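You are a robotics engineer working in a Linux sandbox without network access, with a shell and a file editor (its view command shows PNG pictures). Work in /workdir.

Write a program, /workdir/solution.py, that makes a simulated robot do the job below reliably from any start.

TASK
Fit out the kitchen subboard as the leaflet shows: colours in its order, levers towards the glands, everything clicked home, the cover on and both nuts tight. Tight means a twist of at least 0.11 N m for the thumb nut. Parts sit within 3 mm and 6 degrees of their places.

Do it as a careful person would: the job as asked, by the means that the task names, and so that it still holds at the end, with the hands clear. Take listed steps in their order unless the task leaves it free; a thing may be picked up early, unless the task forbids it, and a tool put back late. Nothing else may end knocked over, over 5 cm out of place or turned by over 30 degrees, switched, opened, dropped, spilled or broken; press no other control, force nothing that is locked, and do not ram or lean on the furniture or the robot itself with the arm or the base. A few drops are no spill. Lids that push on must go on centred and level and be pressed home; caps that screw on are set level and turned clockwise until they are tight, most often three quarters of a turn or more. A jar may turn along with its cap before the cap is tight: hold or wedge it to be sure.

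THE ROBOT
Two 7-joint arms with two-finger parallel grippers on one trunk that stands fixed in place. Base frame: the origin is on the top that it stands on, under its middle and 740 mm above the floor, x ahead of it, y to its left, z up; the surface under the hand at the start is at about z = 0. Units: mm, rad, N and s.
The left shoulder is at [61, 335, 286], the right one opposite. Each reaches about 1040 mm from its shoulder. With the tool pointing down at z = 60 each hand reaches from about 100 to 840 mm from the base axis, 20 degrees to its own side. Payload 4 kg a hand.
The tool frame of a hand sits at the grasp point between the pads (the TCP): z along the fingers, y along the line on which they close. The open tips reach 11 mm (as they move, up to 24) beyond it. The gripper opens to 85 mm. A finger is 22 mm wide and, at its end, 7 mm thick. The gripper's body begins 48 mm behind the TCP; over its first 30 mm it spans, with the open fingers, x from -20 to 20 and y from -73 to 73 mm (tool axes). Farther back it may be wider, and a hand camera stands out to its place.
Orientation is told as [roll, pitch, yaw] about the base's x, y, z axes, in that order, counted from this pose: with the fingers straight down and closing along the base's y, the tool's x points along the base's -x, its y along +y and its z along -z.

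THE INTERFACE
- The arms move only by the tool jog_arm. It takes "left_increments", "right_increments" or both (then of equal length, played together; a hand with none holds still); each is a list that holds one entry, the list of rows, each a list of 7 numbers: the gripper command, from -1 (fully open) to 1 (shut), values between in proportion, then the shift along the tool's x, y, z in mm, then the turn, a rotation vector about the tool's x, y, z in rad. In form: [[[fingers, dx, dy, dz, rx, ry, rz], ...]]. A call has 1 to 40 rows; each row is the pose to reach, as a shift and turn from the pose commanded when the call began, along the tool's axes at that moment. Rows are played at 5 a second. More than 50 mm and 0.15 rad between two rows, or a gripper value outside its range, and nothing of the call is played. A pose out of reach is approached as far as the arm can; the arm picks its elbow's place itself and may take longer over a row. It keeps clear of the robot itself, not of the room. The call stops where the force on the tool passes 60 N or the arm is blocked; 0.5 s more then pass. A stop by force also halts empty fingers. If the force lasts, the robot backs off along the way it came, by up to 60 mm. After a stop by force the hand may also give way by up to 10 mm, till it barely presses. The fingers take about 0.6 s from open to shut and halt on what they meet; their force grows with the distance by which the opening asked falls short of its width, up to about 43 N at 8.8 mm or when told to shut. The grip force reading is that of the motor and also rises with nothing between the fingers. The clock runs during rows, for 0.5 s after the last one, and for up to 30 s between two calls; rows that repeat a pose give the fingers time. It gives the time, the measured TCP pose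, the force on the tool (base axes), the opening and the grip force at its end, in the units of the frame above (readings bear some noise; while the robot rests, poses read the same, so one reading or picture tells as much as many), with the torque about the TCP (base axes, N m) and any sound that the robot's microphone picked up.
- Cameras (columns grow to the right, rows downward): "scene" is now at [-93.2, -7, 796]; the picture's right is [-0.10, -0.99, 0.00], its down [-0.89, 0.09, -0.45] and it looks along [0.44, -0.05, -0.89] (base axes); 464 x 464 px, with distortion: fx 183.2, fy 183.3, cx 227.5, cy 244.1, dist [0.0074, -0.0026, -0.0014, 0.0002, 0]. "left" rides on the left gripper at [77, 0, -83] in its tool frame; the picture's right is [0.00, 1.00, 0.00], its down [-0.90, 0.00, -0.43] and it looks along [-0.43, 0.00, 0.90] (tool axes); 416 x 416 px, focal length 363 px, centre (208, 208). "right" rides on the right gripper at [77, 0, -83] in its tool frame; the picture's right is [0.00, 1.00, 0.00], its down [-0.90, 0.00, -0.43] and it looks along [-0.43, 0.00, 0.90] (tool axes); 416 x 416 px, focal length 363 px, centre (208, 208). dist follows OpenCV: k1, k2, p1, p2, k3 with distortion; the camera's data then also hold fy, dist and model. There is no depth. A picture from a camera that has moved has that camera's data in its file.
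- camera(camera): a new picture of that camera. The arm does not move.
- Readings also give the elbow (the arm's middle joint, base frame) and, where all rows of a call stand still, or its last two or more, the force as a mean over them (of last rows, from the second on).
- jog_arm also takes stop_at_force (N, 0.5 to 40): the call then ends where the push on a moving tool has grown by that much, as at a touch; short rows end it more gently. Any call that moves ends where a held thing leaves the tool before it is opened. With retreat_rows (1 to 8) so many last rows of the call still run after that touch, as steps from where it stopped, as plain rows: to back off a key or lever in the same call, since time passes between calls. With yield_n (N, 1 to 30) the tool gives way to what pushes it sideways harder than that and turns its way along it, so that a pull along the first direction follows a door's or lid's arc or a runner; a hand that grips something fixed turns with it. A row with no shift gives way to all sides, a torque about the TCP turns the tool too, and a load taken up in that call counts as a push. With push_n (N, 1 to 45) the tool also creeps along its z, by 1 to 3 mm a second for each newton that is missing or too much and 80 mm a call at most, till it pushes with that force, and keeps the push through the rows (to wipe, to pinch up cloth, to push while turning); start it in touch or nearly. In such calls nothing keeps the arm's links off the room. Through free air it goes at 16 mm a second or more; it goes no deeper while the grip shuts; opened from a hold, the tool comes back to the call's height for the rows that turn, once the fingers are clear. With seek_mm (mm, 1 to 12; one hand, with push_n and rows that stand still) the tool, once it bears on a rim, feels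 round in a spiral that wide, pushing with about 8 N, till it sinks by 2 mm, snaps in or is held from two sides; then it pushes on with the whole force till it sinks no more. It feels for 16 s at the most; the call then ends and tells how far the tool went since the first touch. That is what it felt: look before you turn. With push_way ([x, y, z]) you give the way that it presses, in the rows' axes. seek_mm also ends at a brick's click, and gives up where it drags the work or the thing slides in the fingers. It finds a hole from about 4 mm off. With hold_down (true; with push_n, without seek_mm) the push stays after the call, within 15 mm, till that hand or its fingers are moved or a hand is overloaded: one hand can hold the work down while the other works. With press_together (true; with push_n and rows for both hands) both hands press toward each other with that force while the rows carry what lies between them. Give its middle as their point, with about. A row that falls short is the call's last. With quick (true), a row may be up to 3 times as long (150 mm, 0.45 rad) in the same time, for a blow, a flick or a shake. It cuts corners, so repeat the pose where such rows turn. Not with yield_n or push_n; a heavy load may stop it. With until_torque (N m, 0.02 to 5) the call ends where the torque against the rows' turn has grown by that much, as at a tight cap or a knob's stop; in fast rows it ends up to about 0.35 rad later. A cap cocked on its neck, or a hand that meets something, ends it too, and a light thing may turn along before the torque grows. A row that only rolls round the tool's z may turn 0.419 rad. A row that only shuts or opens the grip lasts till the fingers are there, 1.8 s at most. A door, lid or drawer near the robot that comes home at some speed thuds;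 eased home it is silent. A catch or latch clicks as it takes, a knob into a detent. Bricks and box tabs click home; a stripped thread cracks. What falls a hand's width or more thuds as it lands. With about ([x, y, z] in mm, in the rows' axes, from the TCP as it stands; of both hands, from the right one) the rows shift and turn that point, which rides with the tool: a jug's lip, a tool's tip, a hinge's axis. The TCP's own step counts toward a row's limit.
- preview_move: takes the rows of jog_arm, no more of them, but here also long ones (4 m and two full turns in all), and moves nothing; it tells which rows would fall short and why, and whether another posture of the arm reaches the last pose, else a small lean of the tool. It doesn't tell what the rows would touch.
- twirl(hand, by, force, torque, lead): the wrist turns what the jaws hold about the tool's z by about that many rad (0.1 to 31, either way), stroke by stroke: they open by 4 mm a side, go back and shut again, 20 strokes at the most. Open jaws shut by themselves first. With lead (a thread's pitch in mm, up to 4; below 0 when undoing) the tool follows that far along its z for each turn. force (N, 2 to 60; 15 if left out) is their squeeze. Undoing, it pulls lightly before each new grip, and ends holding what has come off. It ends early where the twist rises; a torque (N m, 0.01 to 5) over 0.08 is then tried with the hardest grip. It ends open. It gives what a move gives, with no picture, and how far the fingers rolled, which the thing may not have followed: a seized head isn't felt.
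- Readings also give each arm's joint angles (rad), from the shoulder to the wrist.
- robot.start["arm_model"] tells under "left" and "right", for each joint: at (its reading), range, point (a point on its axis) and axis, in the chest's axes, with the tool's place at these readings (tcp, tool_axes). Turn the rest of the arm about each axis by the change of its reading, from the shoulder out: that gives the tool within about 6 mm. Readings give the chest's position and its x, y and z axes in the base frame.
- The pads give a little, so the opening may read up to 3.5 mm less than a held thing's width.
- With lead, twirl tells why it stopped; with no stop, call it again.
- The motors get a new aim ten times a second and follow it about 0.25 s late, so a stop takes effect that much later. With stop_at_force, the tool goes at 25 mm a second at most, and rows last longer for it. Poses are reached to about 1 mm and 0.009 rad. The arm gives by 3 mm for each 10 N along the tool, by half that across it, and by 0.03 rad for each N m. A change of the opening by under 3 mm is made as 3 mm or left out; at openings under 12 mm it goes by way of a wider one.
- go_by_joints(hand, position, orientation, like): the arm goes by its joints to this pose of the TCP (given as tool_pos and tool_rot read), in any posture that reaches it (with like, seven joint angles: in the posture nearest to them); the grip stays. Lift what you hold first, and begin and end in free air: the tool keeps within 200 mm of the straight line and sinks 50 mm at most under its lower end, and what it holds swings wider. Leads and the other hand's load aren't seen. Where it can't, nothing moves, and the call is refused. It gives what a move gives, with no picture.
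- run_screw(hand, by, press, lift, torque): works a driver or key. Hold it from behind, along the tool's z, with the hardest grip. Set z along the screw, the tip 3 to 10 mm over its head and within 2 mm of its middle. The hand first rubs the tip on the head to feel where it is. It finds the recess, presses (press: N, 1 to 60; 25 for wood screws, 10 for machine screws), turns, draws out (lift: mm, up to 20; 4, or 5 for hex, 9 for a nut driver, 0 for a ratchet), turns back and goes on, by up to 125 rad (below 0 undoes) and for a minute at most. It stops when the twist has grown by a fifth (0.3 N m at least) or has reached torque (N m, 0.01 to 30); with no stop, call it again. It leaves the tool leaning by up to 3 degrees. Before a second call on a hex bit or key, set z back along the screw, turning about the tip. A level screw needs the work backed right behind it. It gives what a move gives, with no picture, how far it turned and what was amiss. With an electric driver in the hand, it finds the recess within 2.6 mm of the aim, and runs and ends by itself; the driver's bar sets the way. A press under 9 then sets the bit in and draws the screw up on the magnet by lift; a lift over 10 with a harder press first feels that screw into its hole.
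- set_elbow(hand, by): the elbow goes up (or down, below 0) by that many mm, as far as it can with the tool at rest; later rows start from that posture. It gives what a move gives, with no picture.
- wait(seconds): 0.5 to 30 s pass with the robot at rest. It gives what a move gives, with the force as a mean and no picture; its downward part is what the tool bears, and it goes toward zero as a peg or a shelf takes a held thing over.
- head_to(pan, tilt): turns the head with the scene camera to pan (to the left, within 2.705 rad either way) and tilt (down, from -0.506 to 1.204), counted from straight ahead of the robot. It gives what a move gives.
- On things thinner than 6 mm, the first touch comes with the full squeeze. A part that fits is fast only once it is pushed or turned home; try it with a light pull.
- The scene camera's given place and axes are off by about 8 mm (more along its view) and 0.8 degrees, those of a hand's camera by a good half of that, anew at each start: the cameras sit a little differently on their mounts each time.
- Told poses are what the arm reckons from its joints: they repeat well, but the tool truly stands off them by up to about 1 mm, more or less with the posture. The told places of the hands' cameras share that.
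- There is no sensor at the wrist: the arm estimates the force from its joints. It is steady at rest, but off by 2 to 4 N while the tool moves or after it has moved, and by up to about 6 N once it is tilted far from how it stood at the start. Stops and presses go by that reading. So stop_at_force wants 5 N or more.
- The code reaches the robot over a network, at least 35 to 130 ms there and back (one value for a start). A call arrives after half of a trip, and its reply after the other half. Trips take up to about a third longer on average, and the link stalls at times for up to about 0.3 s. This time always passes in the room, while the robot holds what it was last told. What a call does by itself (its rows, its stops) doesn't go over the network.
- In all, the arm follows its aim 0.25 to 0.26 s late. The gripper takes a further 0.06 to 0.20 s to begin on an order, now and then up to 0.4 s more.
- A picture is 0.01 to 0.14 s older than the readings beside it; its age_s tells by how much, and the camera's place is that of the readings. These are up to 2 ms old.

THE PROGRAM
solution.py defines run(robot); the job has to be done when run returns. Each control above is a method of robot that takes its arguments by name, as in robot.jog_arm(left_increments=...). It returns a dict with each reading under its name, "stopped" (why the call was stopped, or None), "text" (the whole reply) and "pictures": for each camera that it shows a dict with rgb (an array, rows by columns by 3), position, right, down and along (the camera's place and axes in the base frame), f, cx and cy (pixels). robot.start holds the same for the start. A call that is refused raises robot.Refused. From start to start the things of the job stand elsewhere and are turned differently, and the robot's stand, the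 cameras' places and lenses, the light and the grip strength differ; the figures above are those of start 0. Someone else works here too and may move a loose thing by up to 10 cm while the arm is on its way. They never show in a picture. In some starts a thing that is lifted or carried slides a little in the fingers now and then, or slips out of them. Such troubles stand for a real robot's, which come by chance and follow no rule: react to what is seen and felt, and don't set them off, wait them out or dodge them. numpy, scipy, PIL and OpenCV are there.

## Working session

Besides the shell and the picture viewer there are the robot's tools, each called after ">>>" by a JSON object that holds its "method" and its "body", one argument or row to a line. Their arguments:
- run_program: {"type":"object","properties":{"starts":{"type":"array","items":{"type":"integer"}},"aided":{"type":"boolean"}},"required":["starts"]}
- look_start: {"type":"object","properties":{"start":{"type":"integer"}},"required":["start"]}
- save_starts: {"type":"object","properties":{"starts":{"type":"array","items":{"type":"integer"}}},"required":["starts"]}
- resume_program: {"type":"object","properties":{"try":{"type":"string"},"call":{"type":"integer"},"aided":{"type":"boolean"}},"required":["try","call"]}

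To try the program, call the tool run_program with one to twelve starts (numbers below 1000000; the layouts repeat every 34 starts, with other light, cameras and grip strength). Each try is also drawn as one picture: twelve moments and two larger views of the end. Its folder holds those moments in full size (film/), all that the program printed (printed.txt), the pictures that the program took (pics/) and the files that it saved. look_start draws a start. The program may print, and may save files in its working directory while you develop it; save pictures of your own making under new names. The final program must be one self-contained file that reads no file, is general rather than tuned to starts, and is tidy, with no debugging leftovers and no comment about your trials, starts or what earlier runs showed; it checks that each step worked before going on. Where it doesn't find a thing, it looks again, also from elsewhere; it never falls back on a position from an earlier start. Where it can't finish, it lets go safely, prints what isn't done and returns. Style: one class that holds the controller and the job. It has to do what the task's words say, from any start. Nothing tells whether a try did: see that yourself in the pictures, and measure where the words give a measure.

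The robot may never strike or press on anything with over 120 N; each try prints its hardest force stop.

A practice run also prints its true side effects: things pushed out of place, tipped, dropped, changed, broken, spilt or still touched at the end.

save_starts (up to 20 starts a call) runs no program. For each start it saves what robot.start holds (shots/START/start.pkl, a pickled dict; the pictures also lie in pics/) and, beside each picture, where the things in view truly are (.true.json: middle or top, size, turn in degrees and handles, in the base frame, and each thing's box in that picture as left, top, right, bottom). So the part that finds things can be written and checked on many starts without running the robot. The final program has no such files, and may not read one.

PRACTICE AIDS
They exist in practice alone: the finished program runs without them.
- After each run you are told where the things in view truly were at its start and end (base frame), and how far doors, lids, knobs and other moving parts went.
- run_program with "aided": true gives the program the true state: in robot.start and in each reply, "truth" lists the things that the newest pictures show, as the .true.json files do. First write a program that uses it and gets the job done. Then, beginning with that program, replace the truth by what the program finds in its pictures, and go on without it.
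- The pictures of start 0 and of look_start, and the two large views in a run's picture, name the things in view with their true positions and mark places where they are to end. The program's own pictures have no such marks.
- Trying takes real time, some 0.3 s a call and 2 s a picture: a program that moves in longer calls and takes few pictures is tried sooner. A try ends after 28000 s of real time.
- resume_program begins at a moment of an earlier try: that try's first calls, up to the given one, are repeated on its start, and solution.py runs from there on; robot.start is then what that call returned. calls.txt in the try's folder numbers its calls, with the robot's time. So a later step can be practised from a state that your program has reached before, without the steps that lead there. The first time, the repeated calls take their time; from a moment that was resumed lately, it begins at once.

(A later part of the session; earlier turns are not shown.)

```bash
cd /workdir; cat dev/src/30_vision.py dev/src/40_parts.py
```

```text
# ---------------------------------------------------------------------------------------- vision

NOMINAL_MOUNT = pose((77, 0, -83), -0.4445 * Y) @ turned(Z, math.pi / 2)


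def view_of(picture):
    """A picture without distortion, with its camera's told pose."""
    camera = pose(picture["position"])
    axes = np.transpose([picture["right"], picture["down"], picture["along"]])
    camera[:3, :3] = Rotation.from_matrix(axes).as_matrix()
    focal = np.array([picture["f"], picture.get("fy", picture["f"])])
    centre = np.array([picture["cx"], picture["cy"]]) - 0.5
    rgb = np.ascontiguousarray(picture["rgb"], np.uint8)
    if "dist" in picture:
        lens = np.array([[focal[0], 0, centre[0]], [0, focal[1], centre[1]], [0, 0, 1]])
        rgb = cv2.undistort(rgb, lens, np.array(picture["dist"], float))
    return Record(camera=camera, focal=focal, centre=centre, rgb=rgb, size=np.array(rgb.shape[1::-1]))


def projected(view, points, camera=None):
    """The pixels of points; far outside the picture for those behind the camera."""
    camera = view.camera if camera is None else camera
    local = (points - camera[:3, 3]) @ camera[:3, :3]
    return local[..., :2] / np.maximum(local[..., 2:], 1e-3) * view.focal + view.centre


def rays_through(view, pixels, camera=None):
    camera = view.camera if camera is None else camera
    rays = np.c_[(pixels - view.centre) / view.focal, np.ones(len(pixels))] @ camera[:3, :3].T
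    return rays / np.linalg.norm(rays, axis=1)[:, None]


def within(view, pixels, border=0):
    return ((pixels >= border) & (pixels <= view.size - 1 - border)).all(-1)


def looked_up(image, pixels, channels=Ellipsis):
    """The values of an image at the pixels nearest to those given."""
    columns, rows = (np.clip(pixels[..., k] + 0.5, 0, image.shape[1 - k] - 1).astype(int) for k in (0, 1))
    return image[rows, columns, channels]


def laid_out(view, points, places, frame=np.eye(4)):
    """The pixels of model points, for each of the places (x, y, yaw) in a frame that it may lie at."""
    lens = np.diag([*view.focal, 1.0])
    lens[:2, 2] = view.centre
    x, y, z, origin = (lens @ (inverse(view.camera) @ frame)[:3]).T[:, :, None]
    cosine, sine = np.cos(places[:, 2]), np.sin(places[:, 2])
    columns = (cosine * x + sine * y, cosine * y - sine * x, z, origin + places[:, 0] * x + places[:, 1] * y)
    image = np.float32(np.dstack(np.broadcast_arrays(*columns))) @ np.float32(np.c_[points, np.ones(len(points))].T)
    return np.moveaxis(image[:2] / np.maximum(image[2], 1e-3), 0, 2)


def on_table(place):
    return pose((place[0], place[1], 0), place[2] * Z)


def overview(view):
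    """How colourless and how light each pixel is, compared with the table ahead of the robot."""
    logs = np.log(view.rgb + np.float32(8))
    warmth, light = logs[..., 0] - logs[..., 2], logs.mean(2)
    ahead = projected(view, grid(np.arange(100, 500, 8), np.arange(-400, 400, 8), [0]))
    table = looked_up(warmth, ahead) > np.percentile(looked_up(warmth, ahead), 40)
    warmth, light = (image - np.median(looked_up(image, ahead[table])) for image in (warmth, light))
    return np.clip(-2 * warmth, 0, 1), light


def spot_enclosure(view):
    """The pose of the enclosure in a head picture; it may be back to front."""
    plain, light = overview(view)
    pattern = np.ones((49, 69), np.float32)
    pattern[5:-5, 5:-5] = 0
    pattern /= -pattern.sum()
    pattern[8:-8, 8:-8] = 1 / (33 * 53)
    steps = np.arange(-900.0, 901, 5)
    found = []
    for yaw in np.radians(np.arange(0, 180, 2.5)):
        points = moved(turned(Z, yaw), np.dstack([*np.meshgrid(steps, steps), np.full((361, 361), 20)]))
        pixels = projected(view, points)
        score, glare = (cv2.matchTemplate(looked_up(image, pixels), pattern, cv2.TM_CCORR)
                        for image in (plain, light))
        score -= 0.6 * np.maximum(glare, 0)
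        score[points[24:-24, 34:-34, 0] < 100] = -1
        row, across = np.unravel_index(score.argmax(), score.shape)
        found.append((score.max(), *points[row + 24, across + 34, :2], yaw))
    return on_table(max(found)[1:])


def spot_leaflet(view, enclosure):
    """The score and the pose of the leaflet behind the enclosure in a head picture."""
    plain, light = overview(view)
    white = plain * np.clip(1 + 1.5 * light, 0, 1)
    slope = np.array([[1, 0, 0], [0, 0.49, 0.87]])
    across, up = np.linspace(-190, 190, 16), np.linspace(15, 290, 10)
    inner = np.vstack([grid(across, [8, 150, 296]), grid([-202, 202], up)]) @ slope
    outer = np.vstack([grid(across, [-12], [0]), np.vstack([grid(across, [316]), grid([-222, 222], up)]) @ slope])
    best = (-1, None)
    for yaw in np.radians(np.arange(-24, 25, 2)):
        places = grid(np.arange(-180, 181, 6), np.arange(90, 280, 6), [yaw])
        inside, outside = (looked_up(white, laid_out(view, points, places, enclosure))
                           for points in (inner, outer))
        scores = inside.mean(1) - outside.mean(1)
        if scores.max() > best[0]:
            best = (scores.max(), enclosure @ on_table(places[scores.argmax()]))
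    return best


TABLE_CHROMA, GREY_CHROMA = (0.21, -0.31), (-0.19, 0.28)
# By paint: hue in degrees, saturation and lightness, then the spreads along, across and in lightness.
PALETTE = {TABLE: (-56, 0.34, -0.2, 0.05, 0.035, 0.5), WHITE: (-56, 0.02, 0.6, 0.06, 0.04, 0.3),
           GREY: (-56, 0.0, -0.1, 0.06, 0.04, 0.3), DARK: (-56, 0.03, -0.85, 0.08, 0.05, 0.35),
           BRASS: (-75, 0.65, -0.2, 0.15, 0.06, 0.45), RED: (-2, 0.85, -0.3, 0.25, 0.1, 0.5),
           GREEN: (-144, 0.7, -0.2, 0.2, 0.1, 0.5), BLUE: (124, 0.6, -0.1, 0.15, 0.1, 0.5),
           YELLOW: (-84, 0.85, 0.2, 0.3, 0.07, 0.45), ORANGE: (-56, 0.75, 0.1, 0.2, 0.07, 0.45)}
ALIKE = {WHITE: {WHITE: 1, GREY: 0.7}, GREY: {GREY: 1, WHITE: 0.6, DARK: 0.7}, DARK: {DARK: 1, GREY: 0.7},
         BRASS: {BRASS: 1, YELLOW: 1, ORANGE: 0.5}, YELLOW: {YELLOW: 1, BRASS: 1, ORANGE: 0.7},
         STEEL: {WHITE: 1, GREY: 1, BRASS: 0.7, YELLOW: 0.7, DARK: 0.4}}


def tones_of(view, enclosure):
    """How much redder, bluer and lighter than grey each pixel is; the table is the reference."""
    logs = np.log(cv2.GaussianBlur(np.float32(view.rgb), (0, 0), 0.6) + 8)
    image = np.dstack([logs[..., 0] - logs[..., 1], logs[..., 2] - logs[..., 1], logs.mean(2)])
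    points = moved(enclosure, grid(np.arange(*TABLE_X, 6), np.arange(*TABLE_Y, 6), [0]))
    samples = looked_up(image, projected(view, points[in_sight(view, points)]))
    reference = np.float32([*TABLE_CHROMA, np.median(image[..., 2]) - 0.2])
    for reach in (0.17, 0.1, 0.06):
        near = np.linalg.norm(samples[:, :2] - reference[:2], axis=1) < reach
        if near.sum() > 60:
            reference = np.median(samples[near], 0)
    return image - reference - np.float32([*GREY_CHROMA, 0])


def paint_chances(tones):
    """For each paint, how well each pixel agrees with it."""
    red, blue, light = np.moveaxis(tones, 2, 0)
    odds = {}
    for paint, (hue, saturation, lightness, *spreads) in PALETTE.items():
        cosine, sine = math.cos(math.radians(hue)), math.sin(math.radians(hue))
        offsets = (cosine * red + sine * blue - saturation, cosine * blue - sine * red, light - lightness)
        squared = sum((offset / spread) ** 2 for offset, spread in zip(offsets, spreads))
        odds[paint] = (4 if paint == TABLE else 1) / math.prod(spreads) / (1 + squared / 6) ** 5
    total = sum(odds.values())
    return {paint: sum(share * odds[other] for other, share in ALIKE.get(paint, {paint: 1}).items()) / total
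            for paint in (*odds, STEEL)}


def prepare(view, enclosure):
    """Adds the maps that matching needs to a view; what it doesn't show counts as undecided."""
    hidden = view.robot < view.camera[2, 3] - 80
    hidden[[0, -1]] = hidden[:, [0, -1]] = True
    view.tones = tones_of(view, enclosure)
    view.chances = {paint: np.where(hidden, 0.5, chance) for paint, chance in paint_chances(view.tones).items()}
    view.hidden = hidden


def resting(model, up):
    """The pose of a model that lies on the table, over the origin, with one of its axes up."""
    axis = np.cross(up, Z) + 1e-9 * Y
    frame = turned(axis / np.linalg.norm(axis), math.acos(up[2])) @ pose(-model.middle)
    return pose(-moved(frame, model.outline)[:, 2].min() * Z) @ frame


def template_of(model, up):
    """What shows of a resting model from above, set out round a key spot of one paint."""
    frame, step = resting(model, up), model.spacing / 2
    steps = np.arange(-model.radius - 2, model.radius + 2, step)
    above = grid(steps, steps, [200])
    distance, paints, _ = cast(placed(frame, model.body), above, -Z)
    tops, paints = above - distance[:, None] * Z, paints.reshape(len(steps), -1)
    depth = sum(step * cv2.distanceTransform(np.uint8(paints == paint), cv2.DIST_L2, 5)
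                for paint in np.unique(paints) if paint not in (TABLE, OTHER)).ravel()
    paints = paints.ravel()
    tinted = depth * (paints == TINT)
    rim = 0 < tinted.max() < 2.4
    key = np.argmax(depth + (0 if rim else 2 * tinted))
    deep = (depth > 2.4) | rim & (tinted == tinted.max())
    patches = {paint: np.random.default_rng(0).permutation(tops[deep & (paints == paint)])[:40]
               for paint in np.unique(paints[deep])}
    sky = Record(camera=pose(3000 * Z) @ TOOL_DOWN, focal=np.full(2, 3000.0), centre=np.full(2, 500.0),
                 size=np.full(2, 1000), robot=NO_ROBOT)
    edges = shown_edges(sky, model, frame)
    some = slice(None, None, len(edges.points) // 70 + 1)
    shift = pose(tops[key] * (-1, -1, 0))
    half_turn = model.folds > 1 and abs(up[2]) == 1
    sides = model.high - model.low
    usual = up[2] == 1 or up[2] == 0 and abs(up) @ sides == min(sides)
    return Record(model=model, frame=shift @ frame, paint=paints[key], height=tops[key, 2], radius=depth[key], rim=rim,
                  patches={paint: moved(shift, points) for paint, points in patches.items()},
                  edges=moved(shift @ frame, edges.points[some]), edge_count=len(edges.points),
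                  usual=1.0 if usual else 0.8,
                  ways=np.c_[edges.normals[some, ::-1], np.zeros(len(edges.normals[some]))],
                  yaws=np.arange(0, math.tau / (model.folds if half_turn else 1), min(0.2, 5 / model.radius)))


TEMPLATES = [template_of(model, up) for model in KINDS for up in model.ups]


def chances_of(view, template, paint):
    """How well each pixel agrees with a paint of a template. A narrow rim may look dark in the shade."""
    if paint != TINT:
        return view.chances[paint]
    return np.max([view.chances[tint] for tint in template.model.tints] + [0.7 * template.rim * view.chances[DARK]], 0)


def proposals(view, responses, template, allowed, world):
    """Scores and poses at which a template's paints and edges match a view.

    allowed tells which of some points may belong to the thing.
    """
    model = template.model
    scale = view.focal[0] / max(view.camera[2, 3] - template.height, 100)
    size, stride = max(2, round(template.radius * scale)), max(2, round(1.3 * model.spacing * scale))
    keyed = cv2.blur(chances_of(view, template, template.paint), (size, size))[::stride, ::stride] > 0.55
    rays = rays_through(view, np.argwhere(keyed)[:, ::-1] * stride)
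    rays = rays[rays[:, 2] < -0.6]
    seeds = view.camera[:3, 3] + rays * (template.height - view.camera[2, 3]) / rays[:, 2:]
    seeds = seeds[allowed(seeds)]
    seeds = seeds[in_sight(view, seeds, world) & (gaps(world, seeds, 3) > 2)]
    places = np.c_[np.repeat(seeds[:, :2], len(template.yaws), 0), np.tile(template.yaws, len(seeds))]
    scores = np.ones(len(places))
    for paint, points in template.patches.items():
        pixels = laid_out(view, points[:12], places)
        scores *= (0.1 + looked_up(chances_of(view, template, paint), pixels).mean(1)) ** (1 / len(template.patches))
    keep = np.argsort(-scores + 0.02 * np.sin(np.arange(len(scores))))[:4000]
    keep = keep[scores[keep] > 0.55]
    places, scores = places[keep], scores[keep]
    pixels = laid_out(view, template.edges, places)
    along = laid_out(view, template.edges + template.ways, places) - pixels
    shown = looked_up(responses, pixels, edge_bin(along[..., ::-1] * (-1, 1)))
    scores *= shown.mean(1)
    found = []
    while len(found) < 12 and scores.max(initial=0) > 0.5:
        best = scores.argmax()
        found.append((scores[best], on_table(places[best]) @ template.frame))
        scores[np.linalg.norm(places[:, :2] - places[best, :2], axis=1) < 0.4 * model.radius] = 0
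    return found


def tint_of(model, redness, blueness):
    """The one of a model's tints that comes nearest to a colour."""
    if DARK in model.tints:
        return RED if redness + 0.6 * blueness > 0.25 else DARK
    hue = math.atan2(blueness, redness)
    return min(model.tints, key=lambda tint: abs(wrapped(math.radians(PALETTE[tint][0]) - hue)))


def likeness(views, template, frame, world):
    """How well a pose agrees with the pictures, from 0 to 1, and the tint that they show.

    Its edges and paints count, that there is nothing unexplained just outside its outline, and
    that no picture shows the bare table in its place.
    """
    model, carried = template.model, frame @ inverse(template.frame)
    everything = joined([placed(frame, model.body), world])
    total, weights, missing, tones = 0.0, 0.0, 0.0, []
    for view in views:
        tops = {paint: moved(carried, points) for paint, points in template.patches.items()}
        tops = {paint: projected(view, points[in_sight(view, points, everything)]) for paint, points in tops.items()}
        tops = {paint: pixels for paint, pixels in tops.items() if len(pixels) > len(template.patches[paint]) / 4}
        if not tops:
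            continue
        edges = matched_edges(view, model, frame, 2, world)
        weight = len(edges.points) / template.edge_count * 300 / math.dist(view.camera[:3, 3], frame[:3, 3])
        agreement = 1.0
        for paint, pixels in tops.items():
            behind = cast(world, view.camera[:3, 3], rays_through(view, pixels))[1]
            anyway = (behind == paint) | (behind == WHITE) & (paint == GREY)
            chances = looked_up(chances_of(view, template, paint), pixels) * np.where(anyway, 0.4, 1)
            agreement *= (0.1 + 0.9 * chances.mean()) ** (1 / len(tops))
        ring = (edges.pixels + 3 * edges.outward[:, None] * edges.normals)[edges.outward != 0]
        ring = ring[cast(everything, view.camera[:3, 3], rays_through(view, ring), 1.0)[0] > 1e5]
        bare = (looked_up(view.chances[TABLE], ring).sum() + 2) / (len(ring) + 2.5)
        total += weight * support(edges) * agreement * (0.3 + 0.7 * bare)
        weights += weight
        missing = max(missing, looked_up(view.chances[TABLE], np.vstack(list(tops.values()))).mean())
        if TINT in tops:
            clear = np.max([looked_up(view.chances[tint], tops[TINT]) for tint in model.tints], 0) > 0.4
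            tones.extend(looked_up(view.tones, tops[TINT][clear]))
    tint = tint_of(model, *np.median(tones, 0)[:2]) if len(tones) > 2 else None
    return total / (weights + 0.15) * min(1, 1.15 - missing), tint


def sighting(views, template, frame, world):
    """A thing fitted to the views that show it best."""
    marks = moved(frame @ inverse(template.frame), np.vstack([points[:8] for points in template.patches.values()]))
    rays = [view.camera[:3, 3] - marks.mean(0) for view in views]
    merits = [in_sight(view, marks, world).mean() * ray[2] / (ray @ ray) for view, ray in zip(views, rays)]
    views = [views[k] for k in np.argsort(merits)[::-1][:5] if merits[k] > 0.25 * max(merits)]
    score, tint = 0.0, None
    if views:
        frame = fitted(views[:3], template.model, frame, world=world)
        if gaps(world, moved(frame, template.model.outline), 1).min() > -1.5:
            score, tint = likeness(views, template, frame, world)
    return Record(shape=template.model, template=template, pose=frame, tint=tint,
                  score=score * template.usual, fresh=True, inspected=False, stray=False)


def as_lying(part, frame):
    """A part that was set down in a resting pose, as a thing on the map."""
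    ways = [(frame @ turn, template) for turn in part.shape.symmetries for template in TEMPLATES
            if template.model is part.shape]
    frame, template = max(ways, key=lambda way: way[0][2, :3] @ way[1].frame[2, :3])
    return Record(shape=part.shape, tint=part.tint, pose=frame, template=template, score=1.0, inspected=True,
                  stray=False)


def sits_right(views, part, world):
    """Whether pictures show a part in its pose, the right way round and in its colour."""
    model, template, scores = part.shape, template_of(part.shape, Z), []
    for turn in (0, math.pi):
        start = part.pose @ turned(Z, turn)
        frame = fitted(views, model, start, (2.5, 1.5, 1, 0.6), SEATED, world)
        (score, tint), (distance, angle) = likeness(views, template, frame, world), apart(frame, start)
        scores.append(score * (distance < 3.5 and angle < 0.1 and tint in (None, part.tint)))
    return scores[0] > 0.25 and (model.folds > 1 or scores[0] > scores[1])


def middle_of(thing):
    return moved(thing.pose, thing.shape.middle)


def overlap(first, second):
    """Whether one of two things on the table would lie in, on or under the other."""
    if math.dist(middle_of(first), middle_of(second)) > first.shape.radius + second.shape.radius:
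        return False
    return any(heights(placed(one.pose, one.shape.body), 
                       moved(two.pose, np.vstack([two.shape.outline, two.shape.body.centres])), -1.0).any()
               for one, two in ((first, second), (second, first)))


def is_gone(view, thing, world):
    """Whether a view shows the bare table where a thing should be."""
    tops = moved(thing.pose @ inverse(thing.template.frame), np.vstack(list(thing.template.patches.values())))
    shown = tops[in_sight(view, tops, world)]
    return len(shown) > len(tops) / 2 and looked_up(view.chances[TABLE], projected(view, shown)).mean() > 0.65


def alike(first, second, distance):
    """Whether two guesses are much the same."""
    return (first.template is second.template and math.dist(first.pose[:3, 3], second.pose[:3, 3]) < distance
            and min(apart(first.pose @ turn, second.pose)[1] for turn in first.shape.symmetries) < 0.2)


def sightings(views, world, allowed, expected, least=0.33):
    """The things that the last of some views shows besides a known body.

    Of two that would overlap, an expected one and a larger one have the better claim.
    """
    view = views[-1]
    responses = edge_responses(view, round(max(2, 2 * view.focal[0] / view.camera[2, 3])))
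    responses[view.hidden] = 0.5
    guesses = [Record(shape=thing.shape, template=thing.template, pose=thing.pose, promise=0.9, trust=1.2)
               for thing in expected]
    guesses += [Record(shape=template.model, template=template, pose=frame, promise=score * template.usual, trust=1.0)
                for template in TEMPLATES for score, frame in proposals(view, responses, template, allowed, world)]
    tried, candidates = [], []
    for guess in sorted(guesses, key=lambda item: -item.promise - 9 * item.trust):
        sure = [item for item in candidates if item.score > 0.4]
        if len(tried) < 150 and not any(alike(guess, other, 4) for other in tried) and (guess.trust > 1 or not any(
                alike(guess, item, 4) or item.promise > guess.promise + 0.2 and overlap(item, guess) for item in sure)):
            tried.append(guess)
            candidates.append(Record(**vars(guess) | vars(sighting(views, guess.template, guess.pose, world))))
    accepted = []
    while candidates := [item for item in candidates if item.score > least / 2]:
        candidates.sort(key=lambda item: (item.score * item.trust > least, item.score * item.trust * item.shape.radius ** 0.15))
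        best, stale = candidates[-1], [item for item in candidates if not item.fresh]
        if not best.fresh or best.score * best.trust <= least and stale:
            vars(stale[-1]).update(vars(sighting(views, stale[-1].template, stale[-1].pose, world)))
        elif best.score * best.trust <= least:
            break
        else:
            accepted.append(best)
            world = joined([world, placed(best.pose, best.shape.body)])
            candidates = [item for item in candidates[:-1] if not overlap(item, best)]
            for item in candidates:
                item.fresh &= math.dist(item.pose[:3, 3], best.pose[:3, 3]) > best.shape.radius + 110
    return accepted
```

```bash
cd /workdir; cat dev/src/42_strays.py dev/src/45_grasps.py; cat dev/tail.py
```

```text
CELL, CELLS, LAYERS = 3, 134, 44


def from_above(view, corner, paints, world):
    """A view laid flat on the table, a pixel to the mm.

    For each pixel: its sharp edge as a vector of twice the angle, how well it agrees with a plain face
    of one of some paints, and how high its ray meets a known body.
    """
    steps = np.arange(-200, CELL * CELLS + 200)
    points = corner + grid(steps, steps, [0]).reshape(len(steps), len(steps), 3)
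    pixels = np.float32(projected(view, points))
    depth = looked_up(np.minimum(view.robot, depth_map(view, world, -1)), pixels)
    known = view.camera[2, 3] * (1 - depth / np.linalg.norm(points - view.camera[:3, 3], axis=2))
    image = cv2.GaussianBlur(cv2.remap(view.colours, pixels, None, cv2.INTER_CUBIC), (0, 0), 0.6)
    dx, dy = (cv2.Sobel(image, cv2.CV_32F, k, 1 - k, scale=1 / 8) / (image[..., :1] + 30) for k in (0, 1))
    edges = ((dx + 1j * dy) ** 2).sum(2)
    strength = np.sqrt(abs(edges))
    sharp = np.clip((strength - cv2.morphologyEx(strength, cv2.MORPH_OPEN, np.ones((4, 4)))) / 0.035 - 0.15, 0, 1)
    edges *= sharp / (abs(edges) + 1e-9)
    plain = looked_up(np.max([view.chances[paint] for paint in paints], 0), pixels) * (1 - cv2.blur(sharp, (3, 3)))
    return np.float32(np.dstack([edges.real, edges.imag, plain, np.where(within(view, pixels, 2), known, 1000)]))


def volumes_of(views, corner, paints, world):
    """For each cell of a box on the table, how well the views agree on an edge of each direction, then on
    a plain face of one of some paints, and last whether the cell is free; from 0 to 6."""
    flats, layers = [from_above(view, corner, paints, world) for view in views], []
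    turns = np.exp(-1j * math.tau * np.arange(EDGE_BINS) / EDGE_BINS)
    for level in np.arange(0, CELL * LAYERS, CELL / 2):
        total, count = 0, 0.3
        for view, flat in zip(views, flats):
            scale = view.camera[2, 3] / max(view.camera[2, 3] - level, 1)
            shift = (1 - scale) * (view.camera[1::-1, 3] - corner[1::-1]) + 200
            layer = cv2.warpAffine(flat, np.c_[scale * np.eye(2), shift], (CELL * CELLS,) * 2,
                                   flags=cv2.WARP_INVERSE_MAP | cv2.INTER_LINEAR, borderValue=(0, 0, 0, 1000))
            seen = layer[..., 3:] < level + 4
            total, count = total + layer[..., :3] * seen, count + seen
        mean = np.float32(total / np.maximum(count, 2.5))
        channels = [mean[..., :2] @ np.float32([turn.real, -turn.imag]) / 0.45 - 0.6 for turn in turns]
        layers.append([cv2.dilate(channel, np.ones((5, 5)))[::CELL, ::CELL] for channel in channels]
                      + [1.5 * mean[::CELL, ::CELL, 2] ** 2])
    volumes = maximum_filter1d(np.array(layers), 5, 0)[::2].transpose(1, 2, 3, 0)
    cells = corner + CELL * grid(np.arange(CELLS), np.arange(CELLS), np.arange(LAYERS))
    room = np.concatenate([gaps(world, some, 5) for some in np.array_split(cells, 40)])
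    volumes = np.vstack([volumes.reshape(len(volumes), -1) * np.where(room > 3.5, 1, 0.3 * (room > -2)), room > -2])
    return np.uint8(6 * np.clip(volumes, 0, 1) + 0.5)


def leaning_ups(model):
    """The directions in a model that may point up when it lies askew."""
    if model is NUT:
        return [np.array([math.sin(angle), 0, math.cos(angle)]) for angle in np.linspace(0, math.pi, 13)]
    slopes = np.tan(np.arange(-4, 5) * min(math.pi / 16, 11 / model.radius))
    faces = [(0, 1)] if model is COVER else [(0, 1), (0, -1), (1, 1), (2, 1)]
    faces += [(1, -1), (2, -1)] * (model.folds == 1)
    return [side * np.roll(up, turn) / np.linalg.norm(up) for turn, side in faces for up in grid(slopes, slopes, [1])
            if turn or model.folds == 1 or tuple(up[:2]) >= (0, 0)]


def stray_guesses(views, middle, model, tint, world):
    """Scores and poses of any tilt and height at which a model matches some views near a place, best first."""
    corner = (middle - CELL * CELLS / 2) * (1, 1, 0)
    paints = {WHITE} if model.radius > 50 else {tint if paint == TINT else paint for paint in model.body.paints}
    volumes = volumes_of(views, corner, paints - {OTHER, STEEL}, world)
    strides, guesses = np.array([CELLS * LAYERS, LAYERS, 1]), []
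    margin = math.ceil(2 * model.radius / CELL + 1) * strides.sum()
    volumes, size = np.pad(volumes, ((0, 0), (margin, margin))), volumes.shape[1]
    for up in leaning_ups(model):
        template = template_of(model, up)
        some = np.linspace(0, len(template.edges) - 1, 28).astype(int)
        faces = np.resize(max(template.patches.values(), key=len, default=template.edges), (8, 3))
        outline = moved(template.frame, 0.9 * (model.outline - model.middle) + model.middle)
        feet = outline[(outline @ grid((-1, 1), (-1, 1), [-2]).T).argmax(0)]
        points = np.vstack([template.edges[some], faces, feet])
        levels = np.tile(np.arange(LAYERS) * CELL < CELL * LAYERS - points[:, 2].max(), CELLS ** 2)
        for yaw in template.yaws:
            turn = turned(Z, yaw)
            bins = edge_bin(moved(turn, template.ways[some])[:, 1::-1] * (-1, 1))
            scores = np.zeros(size, np.uint8)
            for channel, start in zip([*bins, *[-2] * 8, *[-1] * 4], np.int64(moved(turn, points) / CELL + 1000.5) @ strides):
                start += margin - 1000 * strides.sum()
                scores += volumes[channel, start:start + size]
            scores *= levels
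            best = scores.argmax()
            place = corner + CELL * np.array(np.unravel_index(best, (CELLS, CELLS, LAYERS)))
            guesses.append((scores[best] / 240, pose(place) @ turn @ template.frame))
    return sorted(guesses, key=lambda guess: -guess[0])


def is_refuted(views, thing, world):
    """Whether several views have a thing's place in sight and don't show it lying so."""
    points = moved(thing.pose, thing.shape.outline)
    views = [view for view in views if in_sight(view, points, world).mean() > 0.6]
    return len(views) > 2 and likeness(views, thing.template, thing.pose, world)[0] < 0.15


def strays_in(views, middle, part, world):
    """The poses of any tilt and height in which a part may lie near a place, the likeliest first."""
    model, tried, things = part.shape, [], []

    def distinct(frame, other):
        return (math.dist(moved(frame, model.middle), moved(other, model.middle)) > 12
                or min(apart(frame @ turn, other)[1] for turn in model.symmetries) > 0.35)

    for promise, frame in stray_guesses(views, middle, model, part.tint, world)[:1500]:
        if len(tried) < 60 and all(distinct(frame, other) for other in tried):
            tried.append(frame)
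            frame = fitted(views, model, frame, (5, 3.5, 2.5, 1.5, 1), TUMBLED, world)
            gap = gaps(world, moved(frame, np.vstack([model.edges[0], model.body.centres])), 12).min()
            template = template_of(model, frame[2, :3])
            score, tint = likeness(views, template, frame, world)
            score *= promise * math.exp(-(max(abs(gap) - 1.5, 0) / 3) ** 2) * (1 if tint in (None, part.tint) else 0.6)
            things.append(Record(shape=model, tint=part.tint, template=template, pose=frame, score=score,
                                 inspected=score > 0.25, stray=True))
    return sorted(things, key=lambda thing: -thing.score)


# ---------------------------------------------------------------------------------------- grasps

HOVER_HEIGHT, TRAVEL_HEIGHT, RELEASE_HEIGHT = 105.0, 90.0, 2.0
MOST_TILT, MOST_SEATING_TILT = math.radians(64), math.radians(31)


def grasps_of(model):
    """All ways to pinch a model: tool poses in its frame, the widths held, and costs for poor holds."""
    angles = np.radians(np.r_[np.arange(0, 360, 7.5), grid([0, 90, 180, 270], [-3, 3]).sum(1)])
    offsets, depths = grid((0, -2, 2, -4.5, 4.5, -8, 8, -14, 14, -20, 20), (6, 7.5, 9, 11, 13.5, 16.5, 22, 30)).T
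    poses, widths, costs = [], [], []
    for (axis, limits), angle in itertools.product(model.grips, angles):
        sides, centre, closing = np.ptp(limits, axis=1), limits.mean(1), np.eye(3)[axis]
        width, tip = sides[axis], tip_reach(sides[axis])
        frame = pose(centre)
        frame[:3, :3] = np.roll(np.eye(3), axis - 1, 0)
        frame = frame @ turned(Y, angle)
        shares = [[0] if k == axis else np.linspace(-0.475, 0.475, 20) for k in range(3)]
        across, _, along = (grid(*shares) * sides @ frame[:3, :3]).T
        under = abs(across - offsets[:, None]) < 11
        ends = np.where(under, along, 1000).min(1) + depths
        touched = under & (along < ends[:, None]) & (along > ends[:, None] - 37)
        areas = touched.mean(1) * sides.prod() / width
        tools = frame @ np.array([pose((offset, 0, end - tip)) for offset, end in zip(offsets, ends)])
        probes = np.vstack([grid((-11, 0, 11), (-width / 2 - 5, width / 2 + 5), [tip]), grid((-20, 0, 20), [0], [-48])])
        probes = probes @ tools[:, :3, :3].transpose(0, 2, 1) + tools[:, None, :3, 3]
        clear = gaps(model.body, probes.reshape(-1, 3), 3).reshape(len(tools), -1).min(1) > 1.4
        lever = abs(touched @ across / (touched.sum(1) + 1e-6) - (model.middle - centre) @ frame[:3, 0])
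        cost = 900 / (areas + 1) + 0.12 * lever + 0.25 * abs(offsets) + 0.06 * width
        good = clear & (areas > 26)
        for turn, flip in itertools.product(model.symmetries[:(model.folds + 1) // 2], (0, math.pi)):
            poses.append(turn @ tools[good] @ turned(Z, flip))
            widths.append(np.full(good.sum(), round(width)))
            costs.append(cost[good])
    return Record(poses=np.concatenate(poses), widths=np.concatenate(widths), costs=np.concatenate(costs))


GRASPS = {model.name: grasps_of(model) for model in KINDS}


def rough_grasps(thing):
    """Ways to pinch a thing across its corners, just as it lies. It will turn in the fingers."""
    model, rows = thing.shape, []
    points = grid(*(np.linspace(low, high, 11) for low, high in zip(model.low, model.high)))
    points = np.vstack([points[gaps(model.body, points, 1) < 0.1], model.outline])
    offsets, depths = grid(np.linspace(-1, 1, 9) * min(model.radius, 36), (5, 8, 12, 18)).T
    for lean_x, lean_y, yaw in grid((-0.4, -0.2, 0, 0.2, 0.4), (-0.4, 0, 0.4), np.arange(24) * math.tau / 24):
        frame = inverse(thing.pose) @ pose(middle_of(thing), yaw * Z) @ pose(turn=(lean_x, lean_y, 0)) @ TOOL_DOWN
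        across, closing, along = moved(inverse(frame), points).T
        under = abs(across - offsets[:, None]) < 11
        ends = np.where(under, along, 1000).min(1) + depths
        highs, lows, upper_highs, upper_lows = (
            np.where(under & (along < ends[:, None] - back), side * closing, -1000).max(1)
            for back in (0, 3) for side in (1, -1))
        widths, wedges = highs + lows, highs + lows - upper_highs - upper_lows
        costs = 5 * wedges + 0.4 * abs(offsets) + 60 / depths + 0.2 * widths + 20 * (1 - abs(frame[:3, 1]).max())
        for k in np.nonzero((widths > 7) & (widths < 68) & (wedges < 3))[0]:
            place = (offsets[k], (highs[k] - lows[k]) / 2, ends[k] - tip_reach(0.7 * widths[k]))
            rows.append((frame @ pose(place), math.ceil(widths[k]), costs[k]))
    return Record(**dict(zip(("poses", "widths", "costs"), map(np.array, zip(*rows)))))


def some_of(grasps, index):
    return Record(**{name: values[index] for name, values in vars(grasps).items()})


def only(grasp, width, cost=0.0):
    return Record(poses=grasp[None], widths=np.array([width]), costs=np.array([cost]))


def tilts_over_table(frame, grasps):
    """How far the tool leans in each grasp of a thing; infinite where the hand would meet the table."""
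    tools = frame @ grasps.poses
    tilts = np.arccos(np.clip(-tools[:, 2, 2], -1, 1))
    for width in np.unique(grasps.widths):
        some = np.nonzero((grasps.widths == width) & (tilts < MOST_TILT))[0]
        lowest = (tools[some, 2, :3] @ hand_model(int(width)).sparse.T).min(1) + tools[some, 2, 3]
        tilts[some[lowest < 1.1]] = np.inf
    return np.where(tilts < MOST_TILT, tilts, np.inf)


def way_out(start, back, points):
    """Poses that lead a hand back along its fingers, and then up till all its points may hover."""
    behind = start @ pose(-back * Z)
    return [start, behind, pose(max(HOVER_HEIGHT - moved(behind, points)[:, 2].min(), 0) * Z) @ behind]


def clearance(scene, tools, opening, load=None):
    """The least gap between a scene and a hand at some poses; below zero if it or its load touches."""
    hand, least = hand_model(round(opening)), 6.0
    for tool in tools:
        least = min(least, gaps(scene.body, moved(tool, hand.points), 6).min())
        if least > 0:
            local = moved(inverse(tool), scene.points)
            near = (abs(local[:, :2]) < 110).all(1) & (local[:, 2] < 35)
            least = min(least, (gaps(hand.body, local[near], 18) - scene.margins[near]).min(initial=6))
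        if least > 0 and load is not None and gaps(scene.bare, moved(tool, load), 1).min() < -1.5:
            least = -1
        if least <= 0:
            break
    return least


def is_cramped(scene, tool, width):
    """A quick test: whether the corners of a shut hand's fingers already touch a scene."""
    return gaps(scene.body, moved(tool, hand_model(round(width)).corners), 1).min() <= 0


def is_snug(model, grasp, width):
    """Whether a hand would touch a thing anywhere but with its pads, as it shuts on it."""
    return gaps(model.body, moved(grasp, hand_model(round(width) + 5).points), 2).min() < 1.2


def clear_way(hand, scene, ways, opening, load=None):
    """The first of some ways that an arm can follow without touching, and the gap along it."""
    for way in ways:
        tools = way[:1] + [tool for leg in zip(way, way[1:]) for tool in between(*leg, 24)]
        if roomy(hand, np.array(tools), scene.around[hand]).all() and (gap := clearance(scene, tools, opening, load)) > 0:
            return way, gap
    return None, 0


def access(hand, scene, model, frame, grasp, width, step=None):
    """How a hand gets to and from a thing's pose, empty and loaded; None if it can't.

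    With a step, the pose is that step's seat.
    """
    tool, load = frame @ grasp, moved(inverse(grasp), model.outline)
    if clearance(scene, [tool], width) <= 0:
        return None
    points = np.vstack([hand_model(round(width)).sparse, load])
    if step:
        entry = pose(step.aside * frame[:3, 0] * np.sign(frame[:3, 0] @ scene.rail) + step.entry * Z) @ tool
        loaded, gap = clear_way(hand, scene, [[tool] + way_out(entry, 0, points)], width)
    else:
        ways = (way_out(pose(6 * Z) @ tool, back, points) for back in (0, 45, 110))
        loaded, gap = clear_way(hand, scene, ways, width, load)
    for spare, cost in ((7, 0),) if step else ((16, 0), (11, 1), (7.5, 3)):
        ways = (way_out(tool, back, hand_model(round(width)).sparse) for back in (45, 110))
        empty, room = clear_way(hand, scene, ways, width + spare) if loaded else (None, 0)
        if empty:
            return Record(frame=frame, tool=tool, opening=width + spare, empty=empty, loaded=loaded,
                          cost=cost + 6 * math.exp(-min(gap, room) / 1.5))
    return None




import pickle, time, traceback, os
STATICS = [ENCLOSURE, LEAFLET, *KINDS, *TEMPLATES]
class Pk(pickle.Pickler):
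    def persistent_id(self, o):
        if isinstance(o, Record):
            for k, s in enumerate(STATICS):
                if o is s: return k
class Un(pickle.Unpickler):
    def persistent_load(self, k): return STATICS[k]
def r1(v, n=1): return np.round(np.array(v, float), n).tolist()
def told(t):
    m = middle_of(t); return f"{name_of(t)}@{r1(m)} yaw{math.degrees(math.atan2(t.pose[1,0],t.pose[0,0])):.0f} up{r1(t.pose[2,:3],0)} s{getattr(t,'score',0):.2f}"
class Dbg(Fitter):
    n = 0; shots = 0; trouble = 0
    def say(self, *a):
        with open('log.txt', 'a') as f: print(*a, file=f)
    def call(self, control, **a):
        try: r = super().call(control, **a)
        except RuntimeError as e:
            self.say('   REFUSED', control, str(e.__cause__)[:300]); raise
        self.n += 1
        h = a.get('hand') or ('left' if 'left_increments' in a else 'right' if 'right_increments' in a else None)
        if h:
            o = {k: (r1(v) if isinstance(v, list) else v) for k, v in a.items() if 'incr' not in k and k not in ('hand', 'like', 'orientation', 'position', 'push_way')}
            if 'like' in a: o['dq'] = round(float(abs(np.array(a['like']) - r[h + '_joint angles']).max()), 2)
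            rows = a.get(h + '_increments', [[]])[0]
            self.say(f"   {self.n} t{r['clock']:.0f} {h[0]} {control[:3]}", f"{len(rows)}r {r1(rows[-1][1:4])}" if rows else '', o or '', '->', r1(r[h + '_tool_pos']), 'F', r1(r[h + '_wrist_force'], 0), 'w', r[h + '_gripper_width'],
                     *[f"{k}={r[k]}" for k in ('stopped', 'heard', 'fingers rolled') if r.get(k)])
            if control == 'twirl': self.say('     ', r['text'][-200:].replace('\n', ' | '))
            if 'seek_mm' in a: self.say('     ', r['text'][:300].replace('\n', ' | '))
        return r
    def picture(self, arm):
        v = super().picture(arm)
        d = {k: x for k, x in self.reading.items() if k not in ('text', 'arm_model')}
        d['mount'] = arm.mount; d['held'] = arm.held; d['loose'] = self.loose; d['seated'] = self.seated; d['enc'] = self.enclosure; d['leaf'] = self.leaflet
        with open(f'v{self.n:04d}.pkl', 'wb') as f: Pk(f).dump(d)
        self.say(f'   {self.n} picture', arm.hand); self.shots += 1
        return v
    def checkpoint(self):
        with open(f'state{self.n:04d}.pkl', 'wb') as f: Pk(f).dump({k: v for k, v in vars(self).items() if k not in ('robot', 't0')})
    def survey(self):
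        if self.cells is None:
            super().survey()
            self.say('SURVEY', self.reading['clock'], 'pictures', self.shots, 'cpu', round(time.process_time()), 'enc', r1(self.enclosure.pose[:3, 3]), 'missing', [name_of(s) for s in self.missing()])
            for t in self.loose: self.say('  ', told(t))
    def attempt(self, step):
        self.checkpoint()
        self.say(f'ATTEMPT call {self.n} step {20 - len(self.steps)} {name_of(step)} t{self.reading["clock"]:.0f} cpu {time.process_time():.0f}')
        if UNTIL and 20 - len(self.steps) > UNTIL: raise KeyboardInterrupt
        super().attempt(step)
    def pick(self, m):
        tl = lambda t: round(math.degrees(math.acos(min(1, -t[2, 2]))))
        self.say(' PICK', m.arm.hand, told(m.thing), f'w{m.width} tilt {tl(m.take.tool)}>{tl(m.put.tool)} cost {m.cost:.0f} open {m.take.opening}', 'SEAT' if m.step else 'ROUGH' if m.rough else f'to {r1(m.put.frame[:3,3],0)}')
        super().pick(m)
    def search(self):
        m = self.missing()
        if m: self.checkpoint(); self.say(f'SEARCH call {self.n}', [name_of(s) for s in m], r1(self.last_seen, 0))
        before = list(self.loose); n = self.shots; super().search()
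        if m: self.say('FOUND', self.shots - n, 'views', [told(t) + ' STRAY' * t.stray for t in self.loose if not any(o.shape is t.shape and math.dist(middle_of(o), middle_of(t)) < 15 for o in before)], 'missing', [name_of(s) for s in self.missing()])
    def hunt(self, place):
        self.say('  hunt', r1(place, 0), f'cpu {time.process_time():.0f}'); g = super().hunt(place)
        self.say('  hunted', [told(t) for t in self.loose if t.stray], 'weak', [told(t) for t in g], f'cpu {time.process_time():.0f}'); return g
    def inspect(self, thing):
        self.say('  inspect', told(thing)); super().inspect(thing)
    def verified(self, part, views):
        n = self.shots; ok = super().verified(part, views)
        if self.shots > n or not ok: self.say('VERIFY', self.n, name_of(part), ok, self.shots - n)
        return ok
    def take_stock(self, views, doubted=None):
        before = list(self.loose); super().take_stock(views, doubted)
        if self.cells is not None and len(views) == 1:
            for t in self.loose:
                near = [o for o in before if o.shape is t.shape and math.dist(middle_of(o), middle_of(t)) < 15]
                if not near: self.say('    new', told(t))
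                elif near[0] is doubted: self.say('    again', told(t), 'shift', r1(middle_of(t) - middle_of(near[0])))
            for o in before:
                if not any(o.shape is t.shape and math.dist(middle_of(o), middle_of(t)) < 15 for t in self.loose): self.say('    lost', told(o))
    def measure(self, arm):
        before = arm.held.pose; v = super().measure(arm); h = arm.held
        d = h.pose @ inverse(before)
        fr = v.tool @ h.pose; m = moved(fr, h.shape.middle)
        for t in self.reading.get('truth') or []:
            if math.dist(t['centre'], m) < 12: self.say('    truth-est (tool)', r1((np.array(t['centre']) - m) @ v.tool[:3, :3]), 'tilt', t['tilt'], 'est', round(math.degrees(math.acos(min(1, abs(fr[2, 2])))), 1))
        self.say('    measure shift', r1(moved(h.pose, h.shape.middle) - moved(before, h.shape.middle), 2), 'turn', r1(np.degrees(turn_of(d))), 'support', round(support(matched_edges(v, h.shape, v.tool @ h.pose, 2)), 2))
        return v
    def enclosure_in(self, view, things):
        e = super().enclosure_in(view, things); d = inverse(self.enclosure.pose) @ e
        self.say('    enclosure', r1(d[:3, 3], 2), r1(np.degrees(turn_of(d)), 2)); return e
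    def height_over(self, arm, frame):
        h = super().height_over(arm, frame); d = inverse(frame) @ self.tool(arm.hand) @ arm.held.pose
        self.say('    over', r1(d[:3, 3], 2), r1(np.degrees(turn_of(d)))); return h
    def settle(self, arm, frame):
        self.goal = frame; super().settle(arm, frame); self.goal = None
    def follow(self, arm, poses, **o):
        g = getattr(self, 'goal', None)
        if g is not None and arm.held: d = inverse(g) @ self.tool(arm.hand) @ arm.held.pose; self.say('    settle', r1(d[:3, 3]), r1(np.degrees(turn_of(d))))
        return super().follow(arm, poses, **o)
    def note(self, trouble):
        self.say('TROUBLE', trouble); self.trouble += 1
        if not isinstance(trouble, RuntimeError): self.say('  ' + ''.join(traceback.format_tb(trouble.__traceback__))); print('BUG', repr(trouble))
        self.here = getattr(self, 'here', []) + [len(self.steps)]
        if self.here.count(len(self.steps)) > 6: raise KeyboardInterrupt
class Drops(Dbg):
    dropped = ()
    def insert(self, move):
        s = int(os.getcwd().split('start')[-1]); k = 20 - len(self.steps); rng = np.random.default_rng([s, k])
        if k in self.dropped or rng.random() > (0.55 if move.step.shape in (BAR, NUT, BRACKET) else 0.27): return super().insert(move)
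        self.dropped += (k,); arm = move.arm; held = arm.held
        for _ in range(40):
            goal = move.put.loaded[-1].copy(); goal[:2, 3] = (goal[:2, 3] + moved(self.enclosure.pose, (rng.uniform(-200, 200), rng.uniform(-200, 100), 0))[:2]) / 2
            goal = goal @ turned(Z, rng.uniform(-.6, .6)) @ pose(turn=np.r_[rng.uniform(-.15, .15, 2), 0]); goal[2, 3] += rng.uniform(5, 40)
            if roomy(arm.hand, goal[None], self.around(arm))[0] and gaps(self.tall_things(), moved(goal, hand_model(85).sparse)).min() > 25: break
        self.travel(arm, goal); arm.held = None
        self.set_opening(arm, min(85, held.width + 12)); self.follow(arm, [pose(20 * Z) @ arm.aim]); self.say('DROP', self.n, name_of(held)); arm.held = held
        self.set_opening(arm, 0); self.say('NOT DROPPED'); super().insert(move)
def run(robot):
    t = time.time()
    if RESUME:
        cls = Drops if 'drops' in PATCH else Dbg; f = cls.__new__(cls); f.robot = robot
        vars(f).update(Un(open(RESUME, 'rb')).load()); f.reading.update(robot.start)
        exec(PATCH.replace('drops', ''))
    else: f = (Drops if PATCH == 'drops' else Dbg)(robot)
    try: f.run()
    except KeyboardInterrupt: pass
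    except Exception: f.say(traceback.format_exc()); print(traceback.format_exc()[-500:])
    f.checkpoint()
    print('left', len(f.steps), 'troubles', f.trouble, 'calls', f.n, 'pictures', f.shots, 'real', round(time.time() - t), 'cpu', round(time.process_time()))
```

```bash
cd /workdir; export OMP_NUM_THREADS=1; cat dev/at.sh dev/t_press.py dev/t_click.py dev/t_plan.py; grep -n "pop" runs/020_start38/log.txt runs/020_start39/log.txt | cut -c1-220
```

```text
#!/bin/bash
# at.sh run start call [n attempts]
awk -v c=$3 -v n=${4:-1} '/^ATTEMPT/{ if (on) k++; if ($3==c && !on) {on=1}; if (on && k>=n) exit } on' /workdir/runs/$(printf %03d $1)_start$2/log.txt | sed -e 's/\.0\b//g' -e "s/{'stop_at_force': \([0-9]*\)}/saf\1/" -e "s/ {'dq': [0-9.]*}//" -e 's/stopped=stopped in row.*/STOP/' -e 's/, /,/g' -e 's/-0\([],]\)/0\1/g' -e 's/  */ /g' | cut -c1-${W:-150}
import re,glob,sys,collections,numpy as np
R=collections.defaultdict(list)
for run in sys.argv[1:]:
  for f in sorted(glob.glob(f'/workdir/runs/{int(run):03d}_start*/log.txt')):
    z=None
    for l in open(f):
        if l.startswith('ATTEMPT'): name=l.split(' t')[0].split()[-1] if 'nut' not in l else 'nut'
        if l.startswith(' PICK'): w=re.search(r' w(\d+) tilt \d+>(\d+)',l).groups()
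        m=re.search(r'-> \[([-\d.]+), ([-\d.]+), ([-\d.]+)\] F \[([-\d.]+), ([-\d.]+), ([-\d.]+)\]',l)
        if m:
            v=np.array(m.groups(),float)
            if "'push_n'" in l and not re.search("'push_n': 14",l): R[name,w[0]].append((z-v[2],v[5],'snap' in l,f.split('/')[-2][1:].replace('_start',':')+':'+l.split()[0],w[1]))
            z=v[2]
for k,v in sorted(R.items()):
    d=np.array([x[0] for x in v]); print(k,len(v),'sink median %.1f'%np.median(d),'snap',sum(x[2] for x in v),'| >4:',' '.join(f'{x[3]}={x[0]:.0f}{"" if x[2] else "n"}' for x in v if x[0]>4)[:420])
import re,glob,sys,collections
for run in sys.argv[1:]:
  for f in sorted(glob.glob(f'/workdir/runs/{int(run):03d}_start*/log.txt')):
    R=collections.defaultdict(str)
    for l in open(f):
        if l.startswith('ATTEMPT'): name=l.split(' t')[0].split()[-1] if 'nut' not in l else 'nut'
        if 'snap' in l: R[name]+='L' if "force': 7" in l else 'p' if "n': 14" in l else 'P' if "n': 45" in l else 'X' if ' 7r' in l else '?'
    print(f.split('/')[-2],dict(R))
from data import *
def firsts():
    out={}
    for D in sorted(glob.glob('/workdir/runs/0*_start*')):
        r,s=int(D.split('/')[-1][:3]),int(D.split('start')[1]); F=sorted(glob.glob(D+'/state*.pkl'))
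        if r>=15 and F and os.path.exists(D+'/log.txt') and 'SURVEY' in open(D+'/log.txt').read() and int(F[0][-8:-4])<170: out[s%34]=(r,s,int(F[0][-8:-4]))
    return out
def patched(f):
    for o in f.loose: o.stray=getattr(o,'stray',False)
    f.random=np.random.default_rng(0); f.empty_places=[]; f.swing=lambda arm,tool:goto(f,arm,tool); return f
def goto(f,arm,tool):
    r=f.route(arm,tool); q=r[-1]; sh,el,wr,t=limbs(arm.chain,q); arm.aim=tool
    f.reading.update({arm.hand+'_joint angles':q,arm.hand+'_elbow':el,arm.hand+'_tool_pos':tool[:3,3],arm.hand+'_tool_rot':Rotation.from_matrix((tool@TOOL_DOWN)[:3,:3]).as_euler('xyz')}); arm.parked=False
    return len(r)-2
tl=lambda t:round(math.degrees(math.acos(min(1,-t[2,2]))))
def play(f,s):
    out=[]; t00=time.time(); n=0
    while f.steps and ''.join(out).count('FAIL')<5:
        st=f.steps[0]; tag=' '+str(20-len(f.steps))
        for k in range(7):
            t0=time.time()
            if not f.candidates(st): out.append(tag+'none'); break
            try:
                m=f.plan(st); a=m.arm; n+=1
                a.opening=85; f.travel(a,m.take.empty[-1]); goto(f,a,m.take.loaded[-1]); a.held=Record(shape=m.thing.shape,width=m.width,pose=inverse(m.grasp)); f.travel(a,m.put.loaded[-1]); a.held=None; goto(f,a,m.put.empty[-1])
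            except RuntimeError as e:
                out.append(f'{tag}FAIL({str(e)[:12]})'); tag=''
                for a in f.arms: a.held=None
                if 'no clear' in str(e): continue
                break
            odd=name_of(m.thing)!=name_of(st) or m.rough or k>1 or time.time()-t0>9 or (m.step and tl(m.put.tool)>20)
            if odd: out.append(f"{tag}[{k}{a.hand[0]}{'R' * m.rough}{'' if name_of(m.thing)==name_of(st) else 'NB'} w{m.width} {tl(m.take.tool)}>{tl(m.put.tool)}"+(f" {time.time()-t0:.0f}s" if time.time()-t0>9 else '')+"]"); tag=''
            if m.step: f.loose=[t for t in f.loose if t is not m.thing]; break
            m.thing.pose=pose((-12 if m.rough else -2)*Z)@m.put.frame
        else: out.append('LOOP')
        f.seated.append(Record(shape=st.shape,tint=st.tint,pose=f.enclosure.pose@st.seat)); f.steps.pop(0)
    print('start',s,f'{time.time()-t00:.0f}s {n}moves',''.join(out),flush=True)
if __name__=='__main__':
  A=firsts()
  for s in map(int,sys.argv[1:]):
    if s not in A: print('no state',s); continue
    f=patched(state(*A[s])); f.steps=leaflet_steps(); f.seated=[]; play(f,s)
runs/020_start38/log.txt:1414:   907 t2267 l jog 5r [-3.4, 0.1, -87.4]  -> [276.6, -166.6, 122.1] F [-1.0, 2.0, 1.0] w 59.5 heard=pop
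runs/020_start39/log.txt:1091:   701 t1662 l jog 6r [-4.2, 0.7, -90.2]  -> [327.7, -217.5, 121.7] F [-0.0, -0.0, -1.0] w 59.5 heard=pop
```

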